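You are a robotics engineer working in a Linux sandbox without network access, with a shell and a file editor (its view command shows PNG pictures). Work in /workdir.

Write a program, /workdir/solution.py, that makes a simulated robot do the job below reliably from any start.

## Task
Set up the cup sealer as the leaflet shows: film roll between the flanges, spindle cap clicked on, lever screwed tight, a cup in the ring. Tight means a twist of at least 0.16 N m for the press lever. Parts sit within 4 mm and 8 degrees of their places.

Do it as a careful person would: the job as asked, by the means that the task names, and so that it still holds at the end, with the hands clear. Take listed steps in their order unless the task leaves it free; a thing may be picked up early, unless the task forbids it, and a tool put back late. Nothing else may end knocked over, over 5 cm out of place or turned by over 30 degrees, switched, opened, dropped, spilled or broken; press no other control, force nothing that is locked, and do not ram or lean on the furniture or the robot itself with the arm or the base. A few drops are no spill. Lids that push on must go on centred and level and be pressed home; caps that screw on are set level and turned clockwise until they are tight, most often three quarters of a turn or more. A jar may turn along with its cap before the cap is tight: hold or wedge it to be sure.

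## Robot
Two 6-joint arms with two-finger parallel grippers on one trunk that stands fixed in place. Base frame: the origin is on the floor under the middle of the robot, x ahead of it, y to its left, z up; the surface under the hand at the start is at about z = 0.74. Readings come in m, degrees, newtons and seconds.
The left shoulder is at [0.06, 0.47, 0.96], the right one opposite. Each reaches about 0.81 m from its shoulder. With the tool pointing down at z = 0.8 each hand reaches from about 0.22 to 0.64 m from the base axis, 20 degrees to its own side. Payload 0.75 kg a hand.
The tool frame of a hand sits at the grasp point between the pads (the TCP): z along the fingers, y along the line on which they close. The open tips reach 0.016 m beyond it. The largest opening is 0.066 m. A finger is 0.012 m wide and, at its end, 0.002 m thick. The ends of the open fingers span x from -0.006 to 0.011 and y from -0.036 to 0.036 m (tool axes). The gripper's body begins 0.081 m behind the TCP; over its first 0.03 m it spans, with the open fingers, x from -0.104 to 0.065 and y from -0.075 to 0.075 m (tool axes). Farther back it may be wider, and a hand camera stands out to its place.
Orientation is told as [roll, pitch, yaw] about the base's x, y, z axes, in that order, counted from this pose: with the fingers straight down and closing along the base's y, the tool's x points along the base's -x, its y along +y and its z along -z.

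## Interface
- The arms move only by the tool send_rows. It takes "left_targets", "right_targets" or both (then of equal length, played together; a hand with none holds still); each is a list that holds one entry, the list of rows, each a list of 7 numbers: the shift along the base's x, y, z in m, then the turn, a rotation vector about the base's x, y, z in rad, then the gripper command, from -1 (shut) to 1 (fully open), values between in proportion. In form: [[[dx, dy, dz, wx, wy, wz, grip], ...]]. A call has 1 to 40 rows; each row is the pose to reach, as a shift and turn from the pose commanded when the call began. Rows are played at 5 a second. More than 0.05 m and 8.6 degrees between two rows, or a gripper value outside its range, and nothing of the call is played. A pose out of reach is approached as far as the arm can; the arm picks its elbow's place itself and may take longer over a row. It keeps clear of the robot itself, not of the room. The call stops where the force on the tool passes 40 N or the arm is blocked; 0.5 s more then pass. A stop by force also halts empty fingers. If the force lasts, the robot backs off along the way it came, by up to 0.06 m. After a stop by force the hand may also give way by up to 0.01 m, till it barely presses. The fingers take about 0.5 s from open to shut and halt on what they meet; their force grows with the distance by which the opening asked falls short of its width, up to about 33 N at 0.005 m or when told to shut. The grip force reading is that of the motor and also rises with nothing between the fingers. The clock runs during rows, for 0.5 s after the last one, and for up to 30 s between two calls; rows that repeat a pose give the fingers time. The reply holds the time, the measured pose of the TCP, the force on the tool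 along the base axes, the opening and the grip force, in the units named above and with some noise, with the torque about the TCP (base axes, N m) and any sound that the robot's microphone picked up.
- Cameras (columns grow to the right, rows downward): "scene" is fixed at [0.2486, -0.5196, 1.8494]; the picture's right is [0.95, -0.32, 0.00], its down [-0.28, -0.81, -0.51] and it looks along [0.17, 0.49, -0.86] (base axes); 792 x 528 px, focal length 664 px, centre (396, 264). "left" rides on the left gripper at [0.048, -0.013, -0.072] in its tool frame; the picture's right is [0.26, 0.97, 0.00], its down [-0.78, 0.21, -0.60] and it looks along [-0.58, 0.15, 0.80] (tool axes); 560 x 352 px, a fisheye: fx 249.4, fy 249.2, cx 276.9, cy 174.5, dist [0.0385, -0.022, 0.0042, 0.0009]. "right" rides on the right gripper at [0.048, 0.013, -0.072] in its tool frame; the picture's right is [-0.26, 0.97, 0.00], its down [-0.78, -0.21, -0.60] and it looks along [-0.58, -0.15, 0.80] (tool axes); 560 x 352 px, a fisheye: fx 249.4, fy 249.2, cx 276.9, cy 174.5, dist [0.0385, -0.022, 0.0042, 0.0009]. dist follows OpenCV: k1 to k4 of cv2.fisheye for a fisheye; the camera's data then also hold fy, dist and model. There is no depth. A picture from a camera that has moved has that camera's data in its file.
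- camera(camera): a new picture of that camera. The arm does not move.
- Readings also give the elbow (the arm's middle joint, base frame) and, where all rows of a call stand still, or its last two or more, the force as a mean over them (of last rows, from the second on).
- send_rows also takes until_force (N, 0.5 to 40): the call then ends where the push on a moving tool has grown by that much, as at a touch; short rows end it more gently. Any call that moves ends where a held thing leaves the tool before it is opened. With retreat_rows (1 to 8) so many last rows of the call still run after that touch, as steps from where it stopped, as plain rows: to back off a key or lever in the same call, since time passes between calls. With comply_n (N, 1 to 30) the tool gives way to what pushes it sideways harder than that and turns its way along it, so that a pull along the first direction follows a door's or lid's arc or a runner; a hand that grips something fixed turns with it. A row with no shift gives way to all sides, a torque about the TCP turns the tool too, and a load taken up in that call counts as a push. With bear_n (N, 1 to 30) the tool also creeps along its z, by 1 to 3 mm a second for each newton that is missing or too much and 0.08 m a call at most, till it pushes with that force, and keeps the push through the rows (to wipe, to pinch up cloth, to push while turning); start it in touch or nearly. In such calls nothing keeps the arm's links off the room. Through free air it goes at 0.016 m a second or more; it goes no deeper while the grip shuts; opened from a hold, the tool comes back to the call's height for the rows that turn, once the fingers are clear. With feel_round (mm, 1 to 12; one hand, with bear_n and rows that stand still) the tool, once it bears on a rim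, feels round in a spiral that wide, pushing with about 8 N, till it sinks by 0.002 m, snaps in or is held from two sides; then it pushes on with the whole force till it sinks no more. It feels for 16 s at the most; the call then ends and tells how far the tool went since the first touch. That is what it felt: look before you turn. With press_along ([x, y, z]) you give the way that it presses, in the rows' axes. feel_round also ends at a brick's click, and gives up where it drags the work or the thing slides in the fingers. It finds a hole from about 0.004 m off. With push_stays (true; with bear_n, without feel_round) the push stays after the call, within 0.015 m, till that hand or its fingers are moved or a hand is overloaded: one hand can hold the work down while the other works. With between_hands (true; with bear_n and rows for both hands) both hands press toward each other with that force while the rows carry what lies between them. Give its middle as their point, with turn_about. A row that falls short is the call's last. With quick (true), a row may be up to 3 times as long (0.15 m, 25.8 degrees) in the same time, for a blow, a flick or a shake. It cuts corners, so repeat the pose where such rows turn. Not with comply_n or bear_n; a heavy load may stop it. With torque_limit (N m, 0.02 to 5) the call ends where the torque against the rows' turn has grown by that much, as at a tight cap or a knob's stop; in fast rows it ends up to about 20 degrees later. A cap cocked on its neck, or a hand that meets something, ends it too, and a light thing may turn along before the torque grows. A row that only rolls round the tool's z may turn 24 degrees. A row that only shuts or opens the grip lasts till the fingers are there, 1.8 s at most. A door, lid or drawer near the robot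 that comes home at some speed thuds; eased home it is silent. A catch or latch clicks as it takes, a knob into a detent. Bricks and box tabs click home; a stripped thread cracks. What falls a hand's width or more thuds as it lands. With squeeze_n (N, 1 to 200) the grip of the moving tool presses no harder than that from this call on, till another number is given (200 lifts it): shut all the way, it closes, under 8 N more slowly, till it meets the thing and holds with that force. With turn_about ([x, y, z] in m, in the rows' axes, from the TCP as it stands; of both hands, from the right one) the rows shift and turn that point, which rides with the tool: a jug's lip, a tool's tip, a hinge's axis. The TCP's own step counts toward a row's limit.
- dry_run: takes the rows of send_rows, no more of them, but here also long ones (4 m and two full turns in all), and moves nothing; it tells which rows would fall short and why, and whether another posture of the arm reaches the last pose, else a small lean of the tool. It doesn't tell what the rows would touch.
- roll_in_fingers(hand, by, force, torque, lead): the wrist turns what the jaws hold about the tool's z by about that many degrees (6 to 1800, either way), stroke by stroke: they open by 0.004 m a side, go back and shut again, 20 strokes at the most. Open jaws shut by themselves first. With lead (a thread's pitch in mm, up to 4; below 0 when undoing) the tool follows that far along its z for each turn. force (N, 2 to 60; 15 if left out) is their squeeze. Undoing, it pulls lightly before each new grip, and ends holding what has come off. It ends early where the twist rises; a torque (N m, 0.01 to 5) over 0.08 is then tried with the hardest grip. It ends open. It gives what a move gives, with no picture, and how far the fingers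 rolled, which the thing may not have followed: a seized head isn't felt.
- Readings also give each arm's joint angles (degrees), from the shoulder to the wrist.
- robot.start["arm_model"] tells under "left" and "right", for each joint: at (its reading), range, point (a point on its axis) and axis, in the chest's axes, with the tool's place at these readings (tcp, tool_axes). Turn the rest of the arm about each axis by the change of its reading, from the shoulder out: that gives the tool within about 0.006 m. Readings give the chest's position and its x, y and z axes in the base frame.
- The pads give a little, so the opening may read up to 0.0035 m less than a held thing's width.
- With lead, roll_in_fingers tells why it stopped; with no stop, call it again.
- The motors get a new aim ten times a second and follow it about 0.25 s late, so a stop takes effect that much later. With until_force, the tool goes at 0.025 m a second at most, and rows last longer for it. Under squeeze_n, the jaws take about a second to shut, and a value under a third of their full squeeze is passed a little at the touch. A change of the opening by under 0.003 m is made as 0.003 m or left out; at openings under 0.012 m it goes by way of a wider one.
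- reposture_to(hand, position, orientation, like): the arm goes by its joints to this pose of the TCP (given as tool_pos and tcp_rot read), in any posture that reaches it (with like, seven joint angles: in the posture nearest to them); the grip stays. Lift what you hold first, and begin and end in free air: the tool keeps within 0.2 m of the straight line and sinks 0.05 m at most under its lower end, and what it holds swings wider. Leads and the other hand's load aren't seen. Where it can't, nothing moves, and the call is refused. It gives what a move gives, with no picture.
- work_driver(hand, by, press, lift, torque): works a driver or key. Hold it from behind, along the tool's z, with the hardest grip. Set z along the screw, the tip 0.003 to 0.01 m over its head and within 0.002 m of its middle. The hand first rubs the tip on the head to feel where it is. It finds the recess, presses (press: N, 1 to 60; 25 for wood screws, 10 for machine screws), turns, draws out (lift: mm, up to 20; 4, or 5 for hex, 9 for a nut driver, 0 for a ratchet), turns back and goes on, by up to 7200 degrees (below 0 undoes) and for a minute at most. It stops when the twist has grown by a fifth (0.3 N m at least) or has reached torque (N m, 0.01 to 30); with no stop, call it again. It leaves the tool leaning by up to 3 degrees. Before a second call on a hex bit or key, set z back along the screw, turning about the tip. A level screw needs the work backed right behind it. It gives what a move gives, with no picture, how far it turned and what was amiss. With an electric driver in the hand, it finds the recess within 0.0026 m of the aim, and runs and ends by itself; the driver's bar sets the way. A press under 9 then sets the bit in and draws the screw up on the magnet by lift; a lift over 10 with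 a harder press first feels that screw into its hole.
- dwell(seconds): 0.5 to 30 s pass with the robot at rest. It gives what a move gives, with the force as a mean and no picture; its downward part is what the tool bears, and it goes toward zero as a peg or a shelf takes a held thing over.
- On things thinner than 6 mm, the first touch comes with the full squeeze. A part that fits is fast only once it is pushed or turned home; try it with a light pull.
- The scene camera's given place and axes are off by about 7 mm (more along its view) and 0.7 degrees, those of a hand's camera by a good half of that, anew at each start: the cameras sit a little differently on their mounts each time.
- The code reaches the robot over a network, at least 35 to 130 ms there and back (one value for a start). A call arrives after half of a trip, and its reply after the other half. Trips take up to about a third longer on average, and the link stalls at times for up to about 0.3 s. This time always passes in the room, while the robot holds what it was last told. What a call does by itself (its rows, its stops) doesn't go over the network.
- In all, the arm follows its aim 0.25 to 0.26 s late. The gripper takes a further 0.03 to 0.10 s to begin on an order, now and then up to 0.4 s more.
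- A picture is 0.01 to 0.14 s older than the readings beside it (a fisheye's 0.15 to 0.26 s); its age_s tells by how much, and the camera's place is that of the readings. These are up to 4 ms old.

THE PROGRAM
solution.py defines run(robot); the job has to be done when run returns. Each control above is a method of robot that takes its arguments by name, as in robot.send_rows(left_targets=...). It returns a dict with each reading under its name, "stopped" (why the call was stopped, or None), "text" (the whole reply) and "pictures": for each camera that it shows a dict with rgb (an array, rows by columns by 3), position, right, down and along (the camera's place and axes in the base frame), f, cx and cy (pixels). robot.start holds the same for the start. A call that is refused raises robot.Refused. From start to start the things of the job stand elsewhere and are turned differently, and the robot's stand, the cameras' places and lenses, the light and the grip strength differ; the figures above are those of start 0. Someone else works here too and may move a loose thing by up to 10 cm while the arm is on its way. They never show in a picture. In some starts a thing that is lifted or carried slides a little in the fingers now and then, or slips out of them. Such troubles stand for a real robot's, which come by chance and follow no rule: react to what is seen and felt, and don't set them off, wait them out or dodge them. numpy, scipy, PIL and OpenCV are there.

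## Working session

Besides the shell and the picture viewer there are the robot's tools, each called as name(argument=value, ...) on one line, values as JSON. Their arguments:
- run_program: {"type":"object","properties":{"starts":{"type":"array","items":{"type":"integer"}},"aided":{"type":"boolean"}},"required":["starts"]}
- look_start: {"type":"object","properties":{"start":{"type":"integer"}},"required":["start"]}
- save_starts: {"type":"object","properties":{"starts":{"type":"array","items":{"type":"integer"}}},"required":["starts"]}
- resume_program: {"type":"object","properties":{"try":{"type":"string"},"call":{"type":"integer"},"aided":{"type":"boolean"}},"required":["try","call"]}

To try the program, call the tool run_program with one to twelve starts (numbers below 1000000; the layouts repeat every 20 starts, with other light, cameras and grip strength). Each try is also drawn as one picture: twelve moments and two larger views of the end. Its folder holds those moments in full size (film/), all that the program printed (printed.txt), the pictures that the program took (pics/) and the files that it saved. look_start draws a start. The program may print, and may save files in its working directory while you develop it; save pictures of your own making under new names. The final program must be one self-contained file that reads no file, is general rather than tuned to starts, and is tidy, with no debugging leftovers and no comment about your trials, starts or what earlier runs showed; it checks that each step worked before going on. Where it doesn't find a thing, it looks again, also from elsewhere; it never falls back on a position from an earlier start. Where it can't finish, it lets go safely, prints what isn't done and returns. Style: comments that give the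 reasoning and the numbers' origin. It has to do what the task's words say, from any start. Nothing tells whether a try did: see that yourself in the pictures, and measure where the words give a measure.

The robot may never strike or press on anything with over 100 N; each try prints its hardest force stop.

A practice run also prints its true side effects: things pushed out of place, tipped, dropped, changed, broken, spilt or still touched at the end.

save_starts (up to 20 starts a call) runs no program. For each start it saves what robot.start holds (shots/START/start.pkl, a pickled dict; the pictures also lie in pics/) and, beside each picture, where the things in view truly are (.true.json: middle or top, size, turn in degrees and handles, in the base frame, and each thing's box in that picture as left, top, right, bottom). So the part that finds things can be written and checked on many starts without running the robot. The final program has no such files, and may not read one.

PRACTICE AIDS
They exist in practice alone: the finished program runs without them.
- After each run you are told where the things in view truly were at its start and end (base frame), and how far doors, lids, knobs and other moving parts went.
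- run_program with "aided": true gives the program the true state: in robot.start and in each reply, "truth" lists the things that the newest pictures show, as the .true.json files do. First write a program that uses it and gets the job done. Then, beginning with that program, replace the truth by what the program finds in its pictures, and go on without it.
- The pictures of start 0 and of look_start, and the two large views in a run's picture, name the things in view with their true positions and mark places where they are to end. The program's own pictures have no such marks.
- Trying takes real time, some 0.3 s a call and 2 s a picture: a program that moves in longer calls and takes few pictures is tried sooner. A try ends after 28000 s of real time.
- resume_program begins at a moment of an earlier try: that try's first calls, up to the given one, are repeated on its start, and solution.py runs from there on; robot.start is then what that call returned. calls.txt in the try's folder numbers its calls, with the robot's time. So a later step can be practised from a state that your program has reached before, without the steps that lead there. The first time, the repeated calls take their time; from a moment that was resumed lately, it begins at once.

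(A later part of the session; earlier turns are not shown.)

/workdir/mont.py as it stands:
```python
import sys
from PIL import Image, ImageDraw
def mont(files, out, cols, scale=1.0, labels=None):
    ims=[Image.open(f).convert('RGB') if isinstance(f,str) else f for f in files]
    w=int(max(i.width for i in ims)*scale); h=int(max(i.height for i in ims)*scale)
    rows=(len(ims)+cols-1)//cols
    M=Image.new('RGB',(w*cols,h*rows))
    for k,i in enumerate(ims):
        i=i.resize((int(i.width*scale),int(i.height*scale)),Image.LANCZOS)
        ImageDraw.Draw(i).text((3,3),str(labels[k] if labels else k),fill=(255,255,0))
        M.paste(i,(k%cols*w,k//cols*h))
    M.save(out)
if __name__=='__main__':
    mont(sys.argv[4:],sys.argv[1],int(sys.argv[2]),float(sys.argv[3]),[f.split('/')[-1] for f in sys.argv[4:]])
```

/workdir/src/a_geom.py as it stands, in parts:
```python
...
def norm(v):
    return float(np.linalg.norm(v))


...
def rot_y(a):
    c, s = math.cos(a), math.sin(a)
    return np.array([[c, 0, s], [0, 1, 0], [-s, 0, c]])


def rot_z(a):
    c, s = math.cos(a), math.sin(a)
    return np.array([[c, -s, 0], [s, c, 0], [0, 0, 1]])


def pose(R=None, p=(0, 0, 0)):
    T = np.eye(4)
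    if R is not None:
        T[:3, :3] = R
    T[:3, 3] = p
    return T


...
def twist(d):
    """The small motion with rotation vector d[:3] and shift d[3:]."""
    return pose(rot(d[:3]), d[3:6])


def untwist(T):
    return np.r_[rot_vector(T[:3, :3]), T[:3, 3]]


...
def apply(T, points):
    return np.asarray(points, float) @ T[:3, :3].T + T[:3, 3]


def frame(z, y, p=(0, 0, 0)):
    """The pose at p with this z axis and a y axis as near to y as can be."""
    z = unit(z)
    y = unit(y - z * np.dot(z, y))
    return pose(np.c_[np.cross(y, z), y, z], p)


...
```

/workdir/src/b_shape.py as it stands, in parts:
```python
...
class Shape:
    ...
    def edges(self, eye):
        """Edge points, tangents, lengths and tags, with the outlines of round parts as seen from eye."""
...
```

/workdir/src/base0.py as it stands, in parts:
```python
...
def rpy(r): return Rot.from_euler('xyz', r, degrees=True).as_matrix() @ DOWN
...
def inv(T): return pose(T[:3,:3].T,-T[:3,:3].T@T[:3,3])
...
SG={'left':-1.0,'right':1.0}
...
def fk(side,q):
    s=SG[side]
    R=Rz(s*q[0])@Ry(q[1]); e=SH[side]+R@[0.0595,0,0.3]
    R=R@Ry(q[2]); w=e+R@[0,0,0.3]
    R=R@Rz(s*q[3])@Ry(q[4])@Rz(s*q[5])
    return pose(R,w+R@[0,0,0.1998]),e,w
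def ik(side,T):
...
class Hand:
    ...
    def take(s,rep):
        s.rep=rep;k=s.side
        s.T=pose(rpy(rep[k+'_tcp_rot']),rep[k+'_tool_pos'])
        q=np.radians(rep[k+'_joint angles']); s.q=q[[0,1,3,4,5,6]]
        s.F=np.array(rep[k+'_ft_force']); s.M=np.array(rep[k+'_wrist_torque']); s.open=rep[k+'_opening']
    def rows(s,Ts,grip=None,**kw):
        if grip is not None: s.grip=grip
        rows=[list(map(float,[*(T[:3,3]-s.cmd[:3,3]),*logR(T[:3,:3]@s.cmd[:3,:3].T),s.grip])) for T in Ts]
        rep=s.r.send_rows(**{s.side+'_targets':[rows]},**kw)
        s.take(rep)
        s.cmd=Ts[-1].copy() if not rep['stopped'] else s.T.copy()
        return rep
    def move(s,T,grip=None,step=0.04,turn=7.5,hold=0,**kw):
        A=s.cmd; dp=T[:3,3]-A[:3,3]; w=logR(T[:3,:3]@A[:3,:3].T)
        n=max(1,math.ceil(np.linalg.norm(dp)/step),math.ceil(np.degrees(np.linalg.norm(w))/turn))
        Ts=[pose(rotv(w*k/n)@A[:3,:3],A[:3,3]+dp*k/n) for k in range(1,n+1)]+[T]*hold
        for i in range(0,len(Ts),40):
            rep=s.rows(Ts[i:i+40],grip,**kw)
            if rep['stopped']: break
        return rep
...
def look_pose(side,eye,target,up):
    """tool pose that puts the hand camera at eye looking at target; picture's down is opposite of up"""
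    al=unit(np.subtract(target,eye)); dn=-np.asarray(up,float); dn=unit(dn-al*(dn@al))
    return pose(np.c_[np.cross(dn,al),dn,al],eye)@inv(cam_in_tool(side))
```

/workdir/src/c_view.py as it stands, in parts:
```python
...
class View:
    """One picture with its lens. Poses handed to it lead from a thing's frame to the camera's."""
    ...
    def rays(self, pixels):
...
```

View /workdir/tmp/a.png

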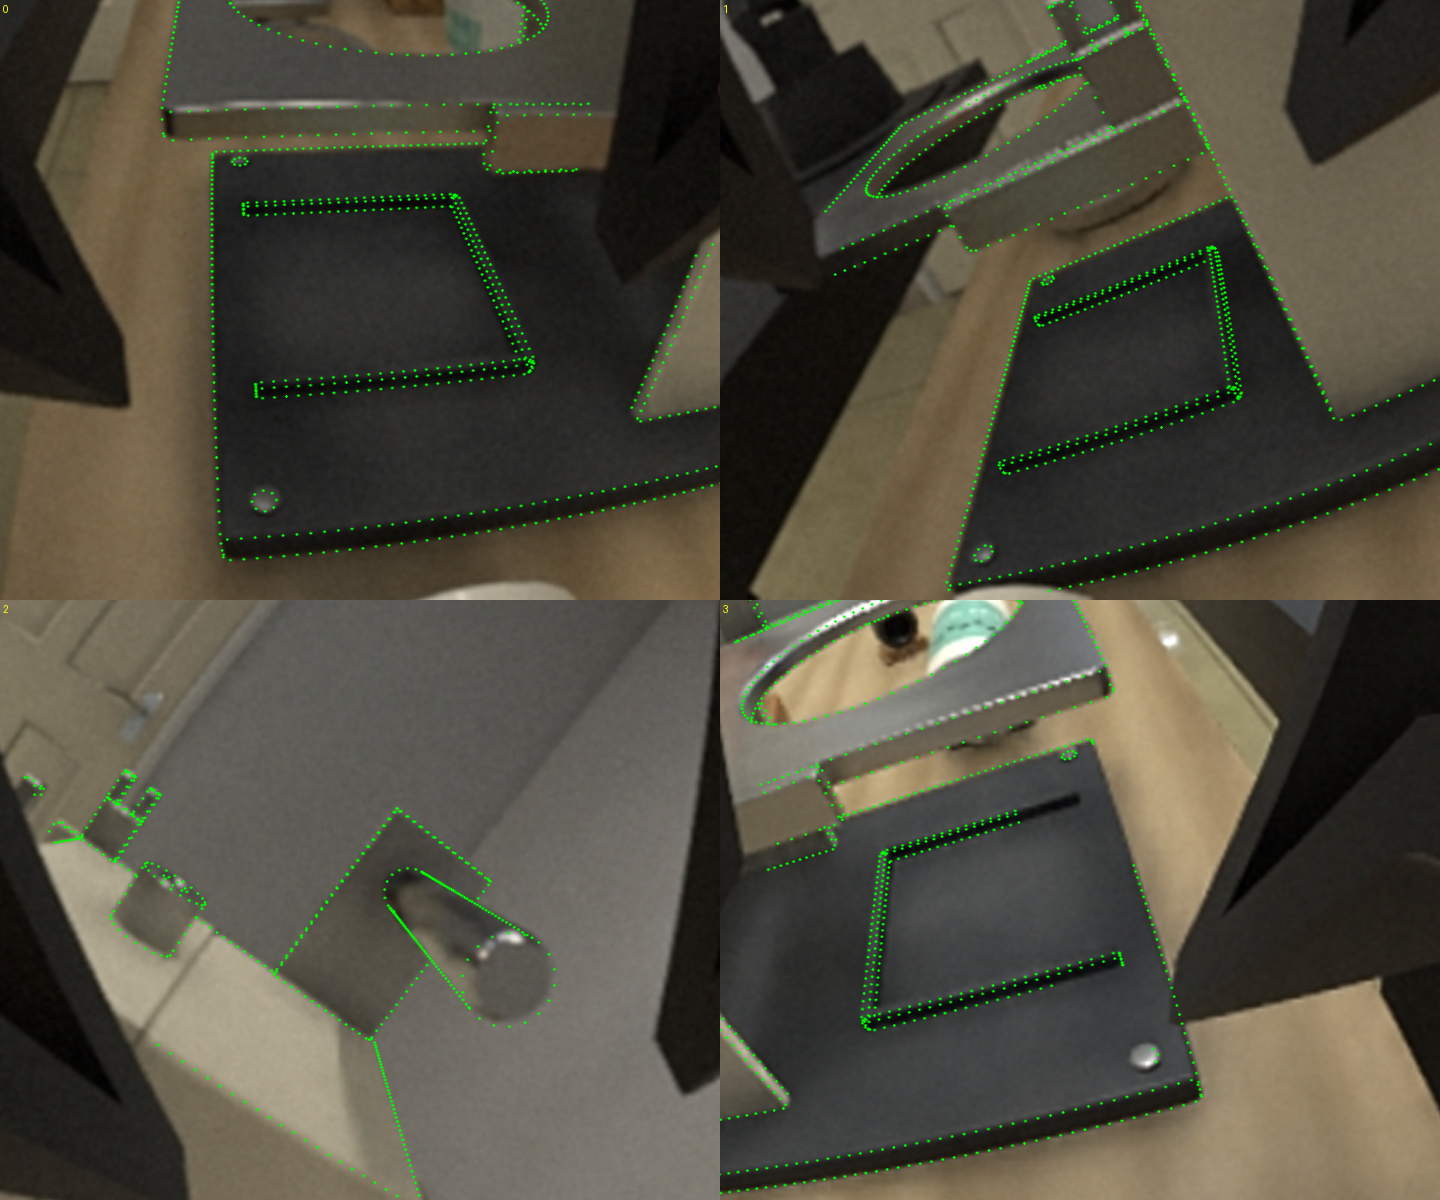

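View /workdir/tmp/b.png

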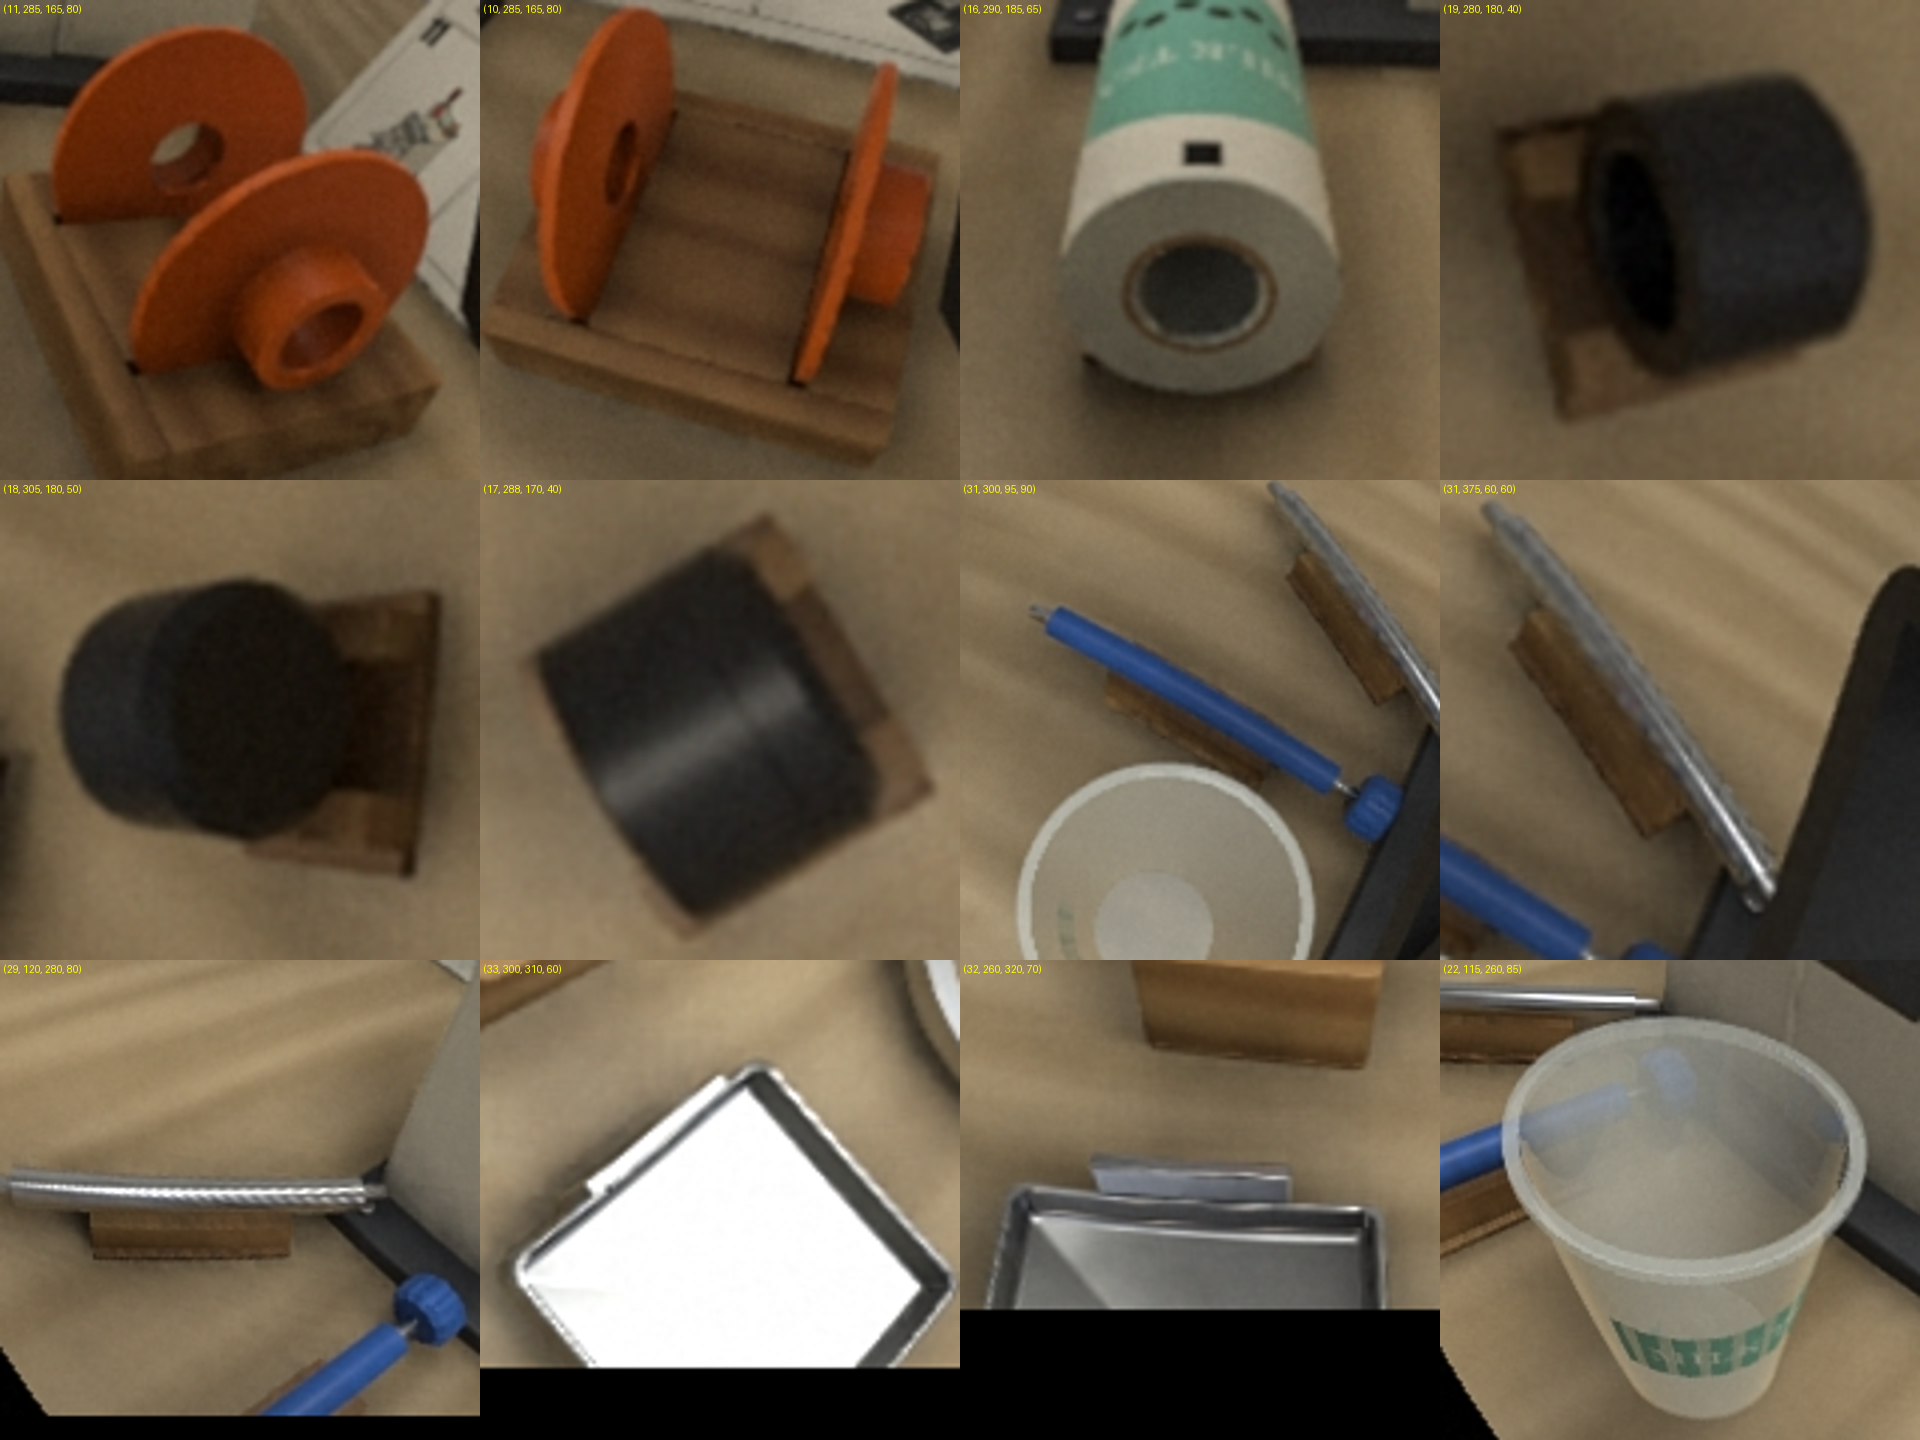

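```bash
cd /workdir; cat > src/d_arm.py <<'E'
# ---------------------------------------------------------------- arm kinematics

# Link lengths and joint ranges as robot.start["arm_model"] gives them.
SHOULDER = {"left": np.array([0.06, 0.47, 0.96]), "right": np.array([0.06, -0.47, 0.96])}
SENSE = {"left": -1.0, "right": 1.0}  # the left arm's three rolling joints count the other way
UPPER_ARM, FOREARM, HAND = np.array([0.0595, 0.0, 0.3]), 0.3, 0.1998
RANGES = np.array([[-175, 175], [-104, 70], [2, 178], [-175, 175], [-105, 126], [-175, 175]]) * DEG
# The hand cameras on their nominal mounts, in the tool frame.
MOUNT = {side: frame((-0.577, -0.152 * s, 0.8024), np.array([-0.7756, -0.2052 * s, -0.597]),
                     (0.0483, 0.0127 * s, -0.0724)) for side, s in SENSE.items()}


def chain(side, q):
    """The tool pose, and a point on and the direction of each joint's axis."""
    s = SENSE[side]
    R1 = rot_z(s * q[0])
    elbow = SHOULDER[side] + R1 @ rot_y(q[1]) @ UPPER_ARM
    R3 = R1 @ rot_y(q[1] + q[2])
    wrist = elbow + FOREARM * R3[:, 2]
    R4 = R3 @ rot_z(s * q[3])
    R6 = R4 @ rot_y(q[4]) @ rot_z(s * q[5])
    return (pose(R6, wrist + HAND * R6[:, 2]),
            np.array([SHOULDER[side], SHOULDER[side], elbow, wrist, wrist, wrist]),
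            np.array([s * EZ, R1[:, 1], R1[:, 1], s * R3[:, 2], R4[:, 1], s * R6[:, 2]]))


def forward(side, q):
    return chain(side, q)[0]


def inverse(side, T):
    """The joint angles for a tool pose, elbow up and wrist bent forward; None if it is out of reach."""
    s = SENSE[side]
    w = T[:3, 3] - HAND * T[:3, 2] - SHOULDER[side]
    upper, lean = norm(UPPER_ARM), math.atan2(UPPER_ARM[0], UPPER_ARM[2])
    cos = (w @ w - upper ** 2 - FOREARM ** 2) / (2 * upper * FOREARM)
    if abs(cos) > 1:
        return None
    bend, waist = math.acos(cos), math.atan2(w[1], w[0])
    shoulder = (math.atan2(math.hypot(w[0], w[1]), w[2]) - lean
                - math.atan2(FOREARM * math.sin(bend), upper + FOREARM * cos))
    M = (rot_z(waist) @ rot_y(shoulder + bend + lean)).T @ T[:3, :3]
    return np.array([s * waist, shoulder, bend + lean, s * math.atan2(M[1, 2], M[0, 2]),
                     math.acos(min(1.0, max(-1.0, M[2, 2]))), s * math.atan2(M[2, 1], -M[2, 0])])


E
cat > t.py <<'E'
from dev import *
from scipy.optimize import least_squares
log=pickle.load(open('runs/004_start0/log.pkl','rb'))
P,M=pickle.load(open('tmp/sf2.pkl','rb'))
D=[]
for v in M:
    side=log[v][1]; V=View(log[v][3]['pictures'][side]); T=V.given@inv(MOUNT[side]); q=inverse(side,T)
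    D.append((side,q,M[v]))
    print(v,np.degrees(q).round(1),log[v][2][side+'_joint angles'])
def grav(side,q):
    T,pts,ax=chain(side,q)
    ms=[(0.8,(pts[1]+pts[2])/2,1),(0.7,(pts[2]+pts[3])/2,2),(0.9,apply(T,[-0.015,0,-0.12]),5)]
    return np.array([sum(ax[j]@np.cross(p-pts[j],[0,0,-9.81*m]) for m,p,k in ms if j<=k) for j in range(6)])
def res(x,use):
    S=pose(rot_z(x[2]),[x[0],x[1],.74]);out=[]
    for side,q,m in D:
        o=4+(0 if side=='left' else 12)
        g=grav(side,q)
        qq=q+x[o:o+6]+use*(x[28:34]*g+x[34:40]*np.tanh(g/.05))
        C=forward(side,qq)@MOUNT[side]@twist(x[o+6:o+12])
        mm=m.copy();mm[:3,3]*=1+x[3]
        e=untwist(inv(C)@S@inv(mm)); out+=[e[:3]/.003,e[3:]/.001]
    pr=np.r_[1,1,1,.02,[.05]*6,[.007]*3,[.003]*3,[.05]*6,[.007]*3,[.003]*3,[.02]*6,[.01]*6]
    return np.r_[np.concatenate(out),(x-x0)/pr]
x0=np.zeros(40);x0[:2]=.437,.097
for use in (0,1):
    r=least_squares(res,x0,args=(use,),x_scale=.01);x=r.x
    print(x[:4]);print(np.degrees(x[4:13]),x[13:16]*1e3);print(np.degrees(x[16:25]),x[25:28]*1e3);print(np.degrees(x[28:40]))
    E=r.fun[:6*len(D)].reshape(-1,6)*[.172,.172,.172,1,1,1];print(E.std(0))
print(E.round(2))
E
python3 t.py
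```

```text
0 [ 50.5  -0.7  96.2   0.8  60.6 -34.9] [50.5, -0.6, 0.0, 96.0, 0.8, 60.8, -34.9]
1 [ 50.7  12.1 110.5  13.4  17.6 -70.9] [50.8, 12.1, 0.0, 110.4, 12.9, 17.9, -70.4]
2 [ 60.3  16.  102.5   3.3  41.8 -36.1] [60.3, 16.0, 0.0, 102.4, 3.3, 41.9, -36.1]
3 [63.8 21.7 82.8 -1.3 55.2  4.4] [63.8, 21.8, 0.0, 82.6, -1.3, 55.4, 4.3]
4 [64.2 34.8 44.   0.3 85.3 36.8] [64.2, 35.0, 0.0, 43.6, 0.3, 85.6, 36.8]
5 [ 51.4  15.6  78.   -0.5  56.4 -59.4] [51.5, 15.7, 0.0, 77.8, -0.6, 56.6, -59.4]
6 [ 46.   40.1  24.4  -6.1  90.9 -44.6] [46.0, 40.6, 0.0, 23.4, -6.1, 91.5, -44.7]
7 [ 35.1  16.4  88.2  27.6  22.1 -93.2] [35.2, 16.4, 0.0, 88.1, 27.1, 22.2, -92.8]
8 [39.8 36.4 37.1 38.5 71.7 64.5] [39.9, 36.4, 0.0, 37.0, 38.4, 71.7, 64.5]
9 [ 31.6  35.6  78.1  48.2  76.5 -83.6] [31.7, 35.6, 0.0, 78.0, 48.1, 76.6, -83.5]
21 [ 24.9 -31.5 126.3   2.2  50.3 -79.9] [24.8, -31.5, 0.0, 126.4, 2.3, 50.2, -80.1]
22 [ 10.4  -1.2 123.9  42.8  63.2 -89.2] [10.4, -1.1, 0.0, 123.8, 42.8, 63.3, -89.4]
23 [ 42.  -14.5 142.5   1.1  25.8 -67.9] [41.9, -14.5, 0.0, 142.6, 1.2, 25.7, -68.1]
24 [ 52.8  -8.7 123.    1.5  43.9   7.9] [52.7, -8.7, 0.0, 123.0, 1.7, 43.8, 7.6]
25 [53.6  4.4 86.   0.4 81.2 28.6] [53.5, 4.4, 0.0, 86.1, 0.5, 81.2, 28.4]
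26 [ 36.3  27.5  42.7  24.6 103.6  58.5] [36.2, 27.4, 0.0, 43.0, 24.7, 103.4, 58.2]
27 [ 27.3  15.7  60.4   2.   87.6 -57.2] [27.2, 15.7, 0.0, 60.4, 2.0, 87.5, -57.3]
28 [30.1 31.2 36.3 30.7 88.4 64.9] [30.1, 31.0, 0.0, 36.8, 30.8, 88.2, 64.6]
29 [  2.1  27.7  68.3  42.   95.5 -72.7] [2.1, 27.8, 0.0, 68.2, 42.0, 95.6, -72.7]
[0.4337 0.1011 0.0016 0.0193]
[-0.3441  0.0134  0.1785  0.3691  0.6115 -0.6613  0.4827 -0.0483  0.0186] [-1.9885 -2.8753 -4.3457]
[-0.3267  0.0055 -0.1623  1.3892  0.3605 -2.6226  0.3454  0.2527  0.1261] [-0.102   1.2364  4.2083]
[0. 0. 0. 0. 0. 0. 0. 0. 0. 0. 0. 0.]
[0.1488 0.1307 0.1291 0.5425 0.7761 0.6948]
[0.4335 0.1013 0.0017 0.0194]
[-0.3718 -0.1111  0.5168  0.512   0.6345 -0.6987  0.4304 -0.0133  0.044 ] [-1.9089 -2.9125 -4.1597]
[-0.3284 -0.1307  0.1667  1.506   0.3637 -2.6456  0.3167  0.213   0.0952] [-0.063   1.1532  4.6738]
[ 0.      0.0108 -0.0826  0.5707  0.494   0.5492  0.     -0.0097  0.0273  0.0097 -0.1363 -0.0703]
[0.1407 0.1244 0.1093 0.5329 0.7211 0.6193]
[[ 0.12 -0.06  0.07 -0.41  0.14 -0.07]
 [ 0.   -0.07  0.01  0.93  1.26  0.13]
 [-0.24  0.02 -0.06  0.78 -0.53 -0.38]
 [-0.18  0.13  0.06 -0.02 -0.14 -0.43]
 [ 0.07  0.04  0.16 -0.59  0.99 -0.33]
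 [-0.1  -0.    0.   -0.44 -0.96 -0.7 ]
 [ 0.16 -0.21 -0.03  0.08 -0.41  0.58]
 [ 0.1   0.23 -0.18  0.13  0.12  2.06]
 [ 0.25 -0.16  0.03 -0.33  0.65  0.25]
 [-0.13  0.14 -0.03 -0.16 -0.99 -0.58]
 [ 0.19 -0.16 -0.12  1.1   0.91 -0.04]
 [-0.09  0.09 -0.11  0.53  0.19 -0.84]
 [-0.15  0.09 -0.01 -0.39 -1.09 -0.37]
 [-0.09 -0.08 -0.03  0.03 -0.42  0.18]
 [-0.    0.02  0.1  -0.18  0.26 -0.04]
 [-0.06 -0.14  0.33 -0.33 -0.4   0.42]
 [-0.07  0.06 -0.08 -0.68 -0.97 -0.32]
 [ 0.16 -0.09 -0.02  0.48  0.19  0.46]
 [ 0.2   0.21 -0.05 -0.77  1.01  0.09]]
```

```bash
cd /workdir
cat > src/exp3.py <<'E'
def run(robot):
    R=Hand(robot,'right');L=Hand(robot,'left')
    log=[];steps=[]
    def shot(h,tag):
        rep=robot.camera(camera=h.side); log.append((tag,h.side,h.rep,rep))
    def goq(h,q1):
        q0=min(ik(h.side,h.cmd),key=lambda q:np.abs(q-h.q).max())
        Ts=[fk(h.side,q)[0] for q in np.linspace(q0,q1,int(np.abs(q1-q0).max()/.045)+2)[1:]]
        Ts+=[Ts[-1]]
        for i in range(0,len(Ts),40): h.rows(Ts[i:i+40])
    for h in (L,R):
        h.move(pose(rpy([0,-20,0]),[0.42,-0.4*SG[h.side],1.2]))
        h.move(pose(rpy([0,-60,-10*SG[h.side]]),[0.55,-0.5*SG[h.side],1.2]))
        for g in (1,.6,.2,-.2,-.6,-1,1):
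            h.rows([h.cmd]*3,grip=g); shot(h,('finger',g))
    # left looks at the right hand
    for h in (L,R): h.move(pose(rpy([0,0,0]),[0.3,-0.3*SG[h.side],1.2]))
    L.move(look_pose('left',[0.3,0.2,1.25],[0.3,-0.1,1.22],[0,0,-1]))
    for yaw in (0,45,90,135,180):
        goq(R,ik('right',pose(rpy([0,0,yaw]),[0.28,-0.1,1.13]))[0])
        for g in (1,-1):
            R.rows([R.cmd]*3,grip=g); shot(L,('hand',yaw,g))
    R.grip=1
    goq(R,ik('right',pose(rpy([0,0,0]),[0.35,-0.25,1.1]))[0])
    L.move(pose(rpy([0,0,0]),[0.3,0.3,1.2]))
    h=R; q0=ik('right',h.cmd)[0]
    for j in range(6):
        q=q0.copy()
        for d in [2,1,.5,.5,-.5,-.5,-.5,-.5,-1,-1,-1,1,1,1,-1]:
            q[j]+=math.radians(d); rep=h.rows([fk('right',q)[0]]); steps.append((j,q.copy(),h.T.copy(),h.F,h.M,rep['time']))
    for k in range(3):
        h.take(robot.dwell(seconds=2)); steps.append((9,q.copy(),h.T.copy(),h.F,h.M,0))
    pickle.dump((log,steps),open('log.pkl','wb'))
E
cat src/base0.py src/exp3.py > solution.py; python3 -c "
from solution import *
print(np.degrees(ik('left',look_pose('left',[0.3,0.2,1.25],[0.3,-0.1,1.22],[0,0,-1]))),look_pose('left',[0.3,0.2,1.25],[0.3,-0.1,1.22],[0,0,-1]))
for yaw in (0,45,90,135,180): print(np.degrees(ik('right',pose(rpy([0,0,yaw]),[0.28,-0.1,1.13]))))
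print(np.degrees(ik('right',pose(rpy([0,-60,-10]),[0.55,-0.5,1.2]))))
"
```

```text
[[  41.04228195   -3.85442922   72.43502377   34.66488277   78.11573767
   -60.63272642]
 [  41.04228195   -3.85442922   72.43502377 -145.33511723  -78.11573767
   119.36727358]] [[ 2.55403049e-01  9.66834323e-01  8.21179035e-04  3.00368625e-01]
 [ 6.51866501e-01 -1.71572428e-01 -7.38669727e-01  1.13295746e-01]
 [-7.14030354e-01  1.89193800e-01 -6.74067029e-01  1.23820015e+00]
 [ 0.00000000e+00  0.00000000e+00  0.00000000e+00  1.00000000e+00]]
[[ 59.2645123   17.8278391   52.20952732   0.         109.96263359
   59.2645123 ]]
[[ 59.2645123   17.8278391   52.20952732   0.         109.96263359
   14.2645123 ]]
[[ 59.2645123   17.8278391   52.20952732   0.         109.96263359
  -30.7354877 ]]
[[ 59.2645123   17.8278391   52.20952732   0.         109.96263359
  -75.7354877 ]]
[[  59.2645123    17.8278391    52.20952732    0.          109.96263359
  -120.7354877 ]]
[[ 8.36675184e-03 -7.16360101e+00  9.04980757e+01 -1.41814685e+01
   3.79036148e+01  1.63188412e+01]
 [ 8.36675184e-03 -7.16360101e+00  9.04980757e+01  1.65818532e+02
  -3.79036148e+01 -1.63681159e+02]]
```

run_program(starts=[0])

```text
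start 0: the program ran to its end; ended at 168 s after 156 calls; force stops 0; side effects: none; picture: runs/005_start0/film.png
truly, at the start (base frame, m): orange flange middle [0.523, -0.117, 0.788], turned 100.0 degrees; orange flange middle [0.538, -0.198, 0.788], turned 100.0 degrees; film roll middle [0.317, -0.122, 0.776], turned 180.0 degrees; steel roller middle [0.639, 0.268, 0.766], turned 47.0 degrees; blue winder middle [0.543, 0.315, 0.766], turned 86.0 degrees; drip pan middle [0.302, 0.485, 0.756], turned 94.0 degrees; cup ring middle [0.308, 0.321, 0.75], turned -87.0 degrees; plastic cup middle [0.44, 0.289, 0.792], turned -103.0 degrees; spindle cap middle [0.388, -0.287, 0.768], turned -72.0 degrees; press lever middle [0.436, 0.479, 0.844], turned -91.0 degrees; roll rest middle [0.317, -0.122, 0.746], turned -91.0 degrees
truly, at the end (base frame, m): orange flange middle [0.523, -0.117, 0.788], turned 100.0 degrees; orange flange middle [0.538, -0.198, 0.788], turned 100.0 degrees; film roll middle [0.317, -0.122, 0.776], turned 180.0 degrees; blue winder middle [0.543, 0.315, 0.766], turned 86.0 degrees; drip pan middle [0.302, 0.485, 0.756], turned 94.0 degrees; cup ring middle [0.308, 0.321, 0.75], turned -87.0 degrees; plastic cup middle [0.44, 0.289, 0.792], turned -103.0 degrees; spindle cap middle [0.388, -0.287, 0.768], turned -72.0 degrees; press lever middle [0.436, 0.479, 0.844], turned -91.0 degrees; cap rest middle [0.388, -0.287, 0.746], turned -72.0 degrees; flange rest middle [0.53, -0.158, 0.753], turned -80.0 degrees
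```

```bash
cd /workdir; cat > t.py <<'E'
from dev import *
log,steps=pickle.load(open('runs/005_start0/log.pkl','rb'))
for j in range(6):
    print(j,[ (round(float(np.degrees(q[j]-steps[j*15][1][j])),1),round(float(np.degrees(inverse('right',T)[j]-q[j])),2)) for jj,q,T,F,M,t in steps if jj==j])
for s in steps[::5]+steps[-3:]: print(s[0],np.degrees(inverse('right',s[2])-s[1]).round(2),s[3],s[4],s[5])
print([(l[0],l[2][l[1]+'_opening']) for l in log[:7]])
def im(i): return Image.fromarray(log[i][3]['pictures'][log[i][1]]['rgb'])
mont([im(i) for i in (0,3,5,7,10,12)],'tmp/a.png',3,1.15)
g=lambda I: Image.fromarray((255*(np.array(I)/255.)**.6).astype(np.uint8))
mont([g(im(i).rotate(180).crop((160,20,400,300))) for i in (14,15,16,17,18,19,22,23)],'tmp/b.png',4,2)
E
python3 t.py
```

```text
0 [(0.0, -0.65), (1.0, -0.55), (1.5, -0.56), (2.0, -0.54), (1.5, -0.18), (1.0, -0.15), (0.5, -0.17), (0.0, -0.1), (-1.0, -0.23), (-2.0, -0.2), (-3.0, -0.34), (-2.0, -0.51), (-1.0, -0.58), (0.0, -0.51), (-1.0, -0.17)]
1 [(0.0, -1.15), (1.0, -1.17), (1.5, -1.14), (2.0, -1.22), (1.5, -0.64), (1.0, -0.18), (0.5, 0.37), (0.0, 0.74), (-1.0, 1.12), (-2.0, 1.14), (-3.0, 1.08), (-2.0, -0.13), (-1.0, -1.11), (0.0, -1.04), (-1.0, 0.02)]
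2 [(0.0, -0.45), (1.0, -0.23), (1.5, -0.24), (2.0, -0.45), (1.5, 0.09), (1.0, 0.51), (0.5, 0.74), (0.0, 0.5), (-1.0, 0.62), (-2.0, 0.83), (-3.0, 0.83), (-2.0, -0.14), (-1.0, -0.46), (0.0, -0.28), (-1.0, 0.71)]
3 [(0.0, 0.28), (1.0, 0.3), (1.5, 0.31), (2.0, -0.03), (1.5, 0.55), (1.0, 0.69), (0.5, 0.82), (0.0, 0.9), (-1.0, 0.61), (-2.0, 0.6), (-3.0, 0.59), (-2.0, 0.18), (-1.0, 0.27), (0.0, 0.28), (-1.0, 0.63)]
4 [(0.0, -0.45), (1.0, -0.07), (1.5, 0.04), (2.0, -0.16), (1.5, 0.29), (1.0, 0.61), (0.5, 0.65), (0.0, 0.58), (-1.0, 0.47), (-2.0, 0.17), (-3.0, 0.48), (-2.0, -0.16), (-1.0, -0.4), (0.0, -0.12), (-1.0, 0.2)]
5 [(0.0, -0.39), (1.0, -0.6), (1.5, -0.69), (2.0, -0.63), (1.5, -0.16), (1.0, -0.07), (0.5, 0.1), (0.0, -0.09), (-1.0, 0.02), (-2.0, -0.31), (-3.0, 0.02), (-2.0, -0.69), (-1.0, -0.79), (0.0, -0.68), (-1.0, -0.15)]
0 [-0.65  0.8  -0.19  0.54  0.11 -0.48] [3.4 3.  1. ] [ 0.05 -0.08  0.03] 90.8
0 [-0.15  0.66 -0.1   0.4   0.14 -0.3 ] [2.4 1.7 0.2] [ 0.1  -0.06  0.  ] 94.7
0 [-0.34  0.6  -0.08  0.4   0.18 -0.49] [4.1 4.6 3.3] [-0.01  0.08  0.03] 98.7
1 [-0.09 -1.15 -0.1   0.44  0.17 -0.43] [ 0.9 -0.3  2.6] [-0.08  0.14 -0.01] 102.7
1 [-0.26 -0.18  0.16  0.34  0.13 -0.36] [0.1 1.1 0. ] [-0.05 -0.02 -0.01] 106.6
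1 [-0.31  1.08  0.13  0.3   0.19 -0.26] [ 2.4  1.2 -1.3] [ 0.02 -0.02  0.02] 110.5
2 [-0.4   1.   -0.45  0.54  0.18 -0.36] [5.4 4.8 2.8] [-0.1   0.03 -0.02] 114.3
2 [-0.33  0.67  0.51  0.52  0.18 -0.35] [-0.2  0.5 -3.4] [ 0.05 -0.11 -0.04] 118.1
2 [-0.34  0.6   0.83  0.42  0.14 -0.39] [-0.8  0.6 -3.6] [-0.02  0.01  0.01] 122.2
3 [-0.38  0.52  0.41  0.28  0.25 -0.35] [-2.2 -0.6 -4.6] [ 0.06 -0.13  0.  ] 126.0
3 [-0.33  0.48  0.3   0.69  0.12 -0.38] [ 1.6  2.  -0.2] [-0.01  0.05  0.  ] 129.9
3 [-0.47  0.42  0.24  0.59  0.14 -0.53] [ 0.3  0.4 -2.5] [ 0.11 -0.01  0.  ] 133.7
4 [-0.35  0.34  0.19  0.57 -0.45 -0.29] [3.5 2.2 0.5] [ 0.13 -0.09 -0.01] 137.5
4 [-0.41  0.22  0.17  0.5   0.61 -0.39] [-1.2  0.6 -0.4] [-0.15  0.13 -0.03] 141.4
4 [-0.38  0.22  0.14  0.38  0.48 -0.33] [0.8 0.8 0.2] [-0.09  0.18  0.01] 145.2
5 [-0.35  0.19  0.12  0.43  0.38 -0.39] [1.5 1.3 1.3] [-0.07  0.16  0.02] 149.0
5 [-0.45  0.13  0.18  0.54  0.01 -0.07] [0.1 0.5 0.6] [-0.05 -0.01 -0.02] 152.8
5 [-0.42  0.13  0.16  0.32 -0.02  0.02] [-0.1 -0.3 -1.7] [ 0.11 -0.04 -0.02] 156.6
9 [-0.34  0.05  0.11  0.33  0.09 -0.19] [-0.3  0.7 -1. ] [ 0.06 -0.03 -0.02] 0
9 [-0.34  0.05  0.11  0.33  0.09 -0.19] [-0.3  0.7 -1. ] [ 0.06 -0.03 -0.02] 0
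9 [-0.36  0.07  0.02  0.33  0.17 -0.21] [ 0.4 -0.3 -1.5] [ 0.09 -0.03  0.01] 0
9 [-0.32  0.02  0.04  0.27  0.12 -0.29] [ 0.3 -0.3  0.1] [ 0.05 -0.04 -0.02] 0
[(('finger', 1), 0.0659), (('finger', 0.6), 0.0531), (('finger', 0.2), 0.04), (('finger', -0.2), 0.0259), (('finger', -0.6), 0.0131), (('finger', -1), 0.0), (('finger', 1), 0.0659)]
```

View /workdir/tmp/a.png

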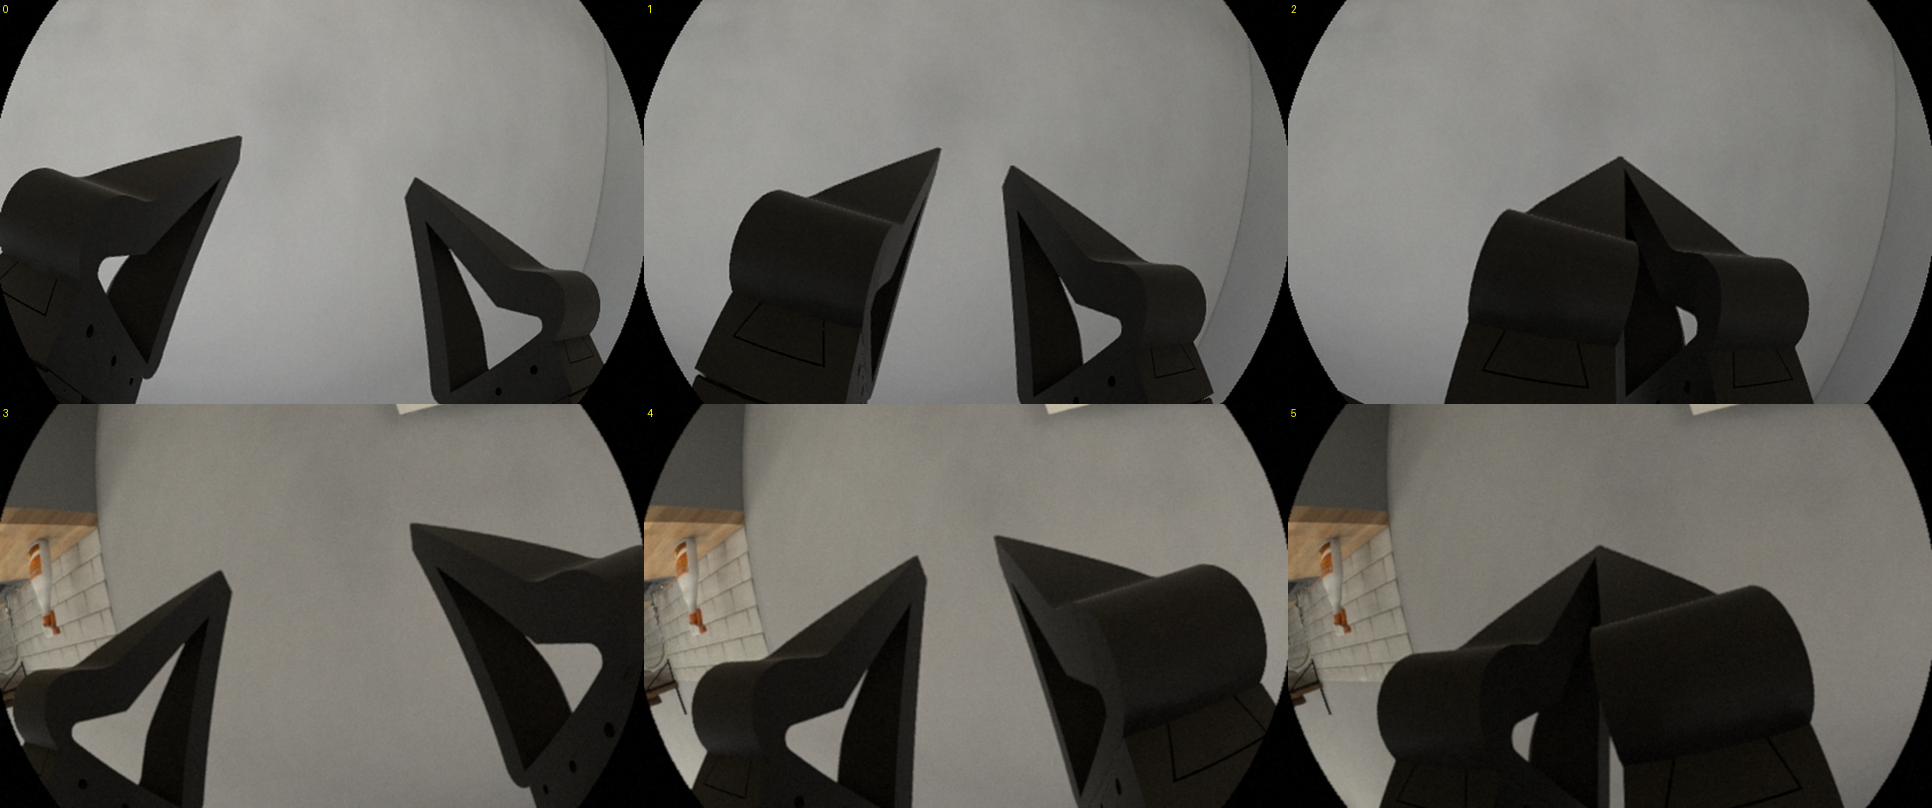

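View /workdir/tmp/b.png

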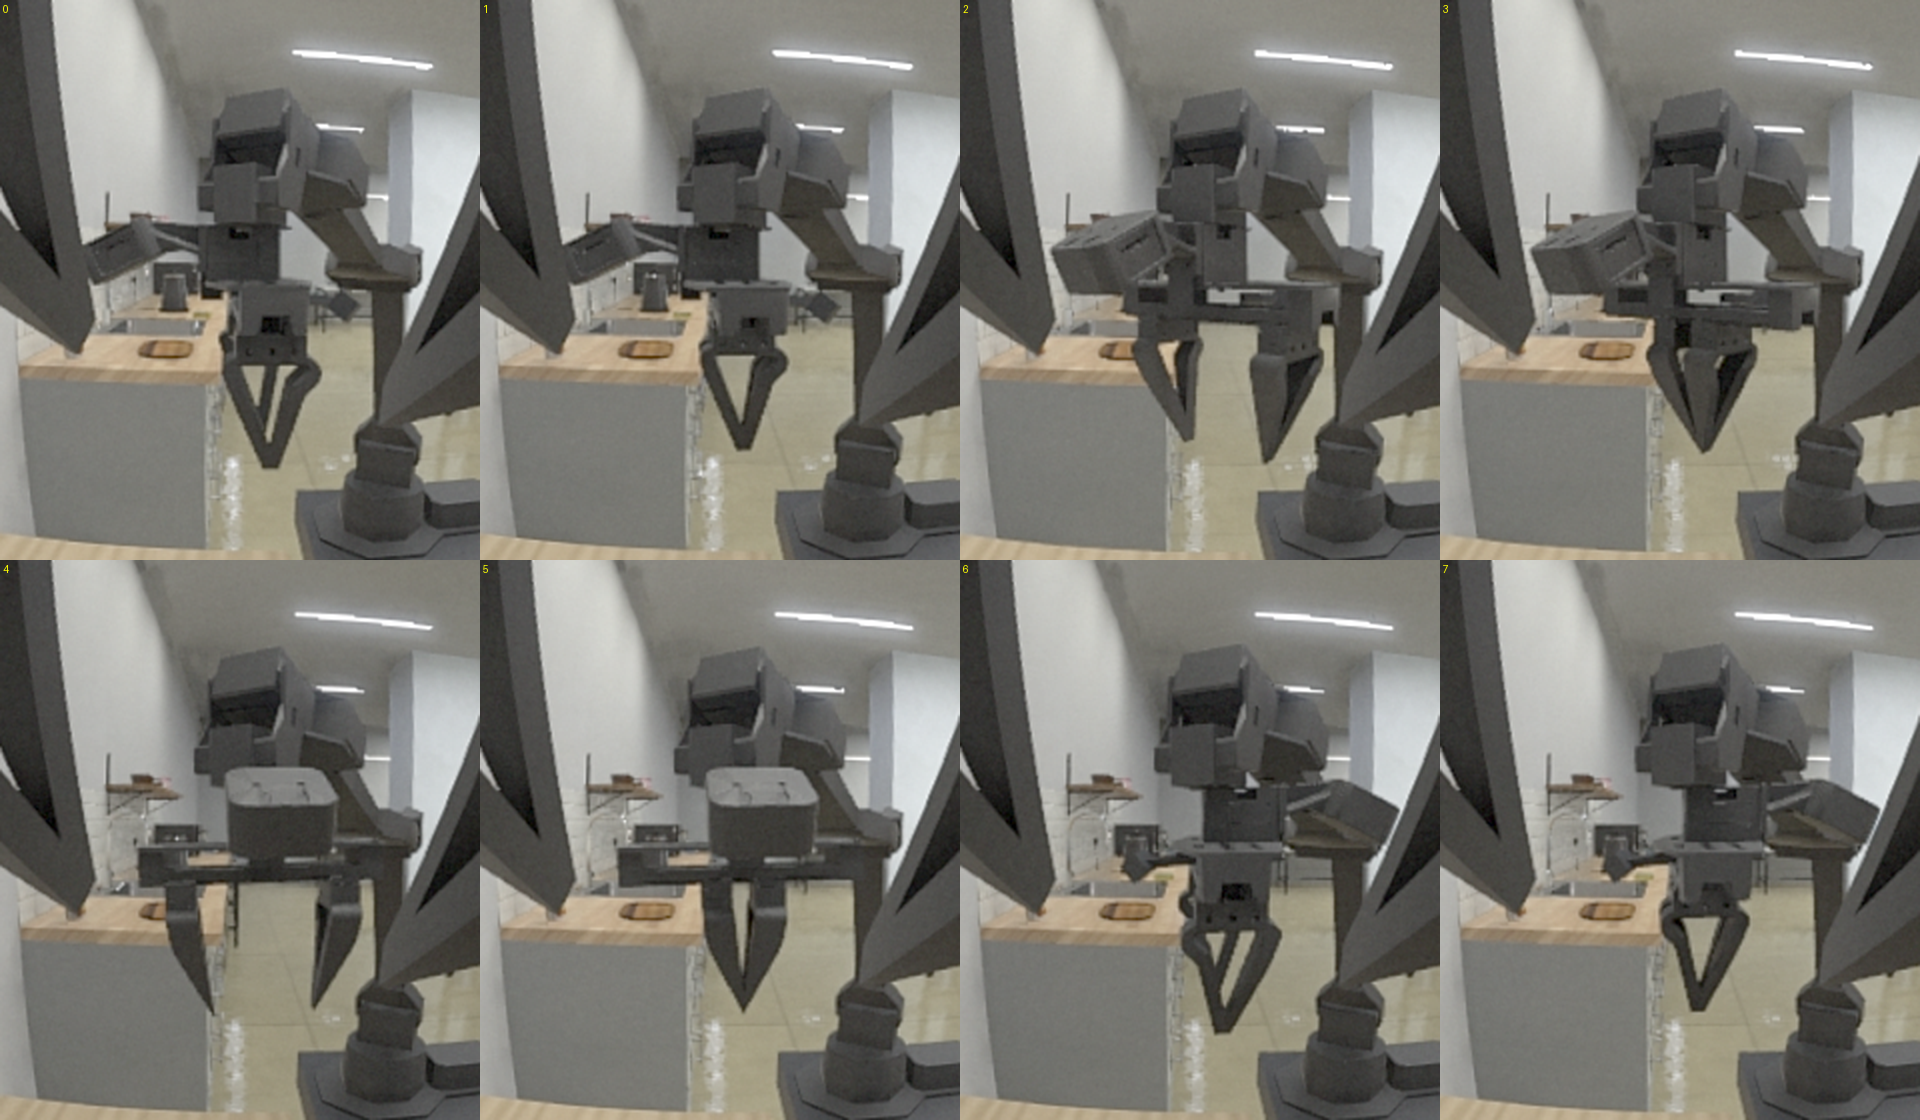

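```bash
cd /workdir
cat > finger_fit.py <<'E'
from dev import *
from scipy.optimize import least_squares
log,steps=pickle.load(open('runs/005_start0/log.pkl','rb'))
obs=[]
for i in (0,1,2,7,8,9):
    side=log[i][1]; obs.append((0,side,log[i][2][side+'_opening'],View(log[i][3]['pictures'][side])))
for s in range(1,20):
    d=pickle.load(open(f'shots/{s}/start.pkl','rb'))
    for side in SENSE: obs.append((s,side,d[side+'_opening'],View(d['pictures'][side])))
m0={'left':np.r_[np.radians([.45,0,0]),-.0019,-.0029,-.0042],'right':np.r_[np.radians([.33,.23,.1]),0,.0012,.0045]}
if __name__=='__main__':
    V=obs[0][3];C=MOUNT['left']@twist(m0['left'])
    for n,uv,y in (('A',(240,137),-.034),('B',(238,162),-.033),('A',(415,178),.034),('B',(405,198),.033),('C',(80,177),-.05),('D',(152,377),-.038),('C',(530,268),.05),('D',(432,390),.038)):
        r=C[:3,:3]@V.rays(np.array(uv)/1.15-.5); print(n,((C[:3,3]+r*(y-C[1,3])/r[1])*1000).round(1))
E
python3 finger_fit.py
```

```text
A [  4.2 -34.   24.6]
B [ -5.1 -33.   21.8]
A [ 8.2 34.  17. ]
B [-0.4 33.  15. ]
C [ 23.9 -50.  -41.3]
D [-21.6 -38.  -56. ]
C [ 18.3  50.  -35.3]
D [-21.4  38.  -51.4]
```

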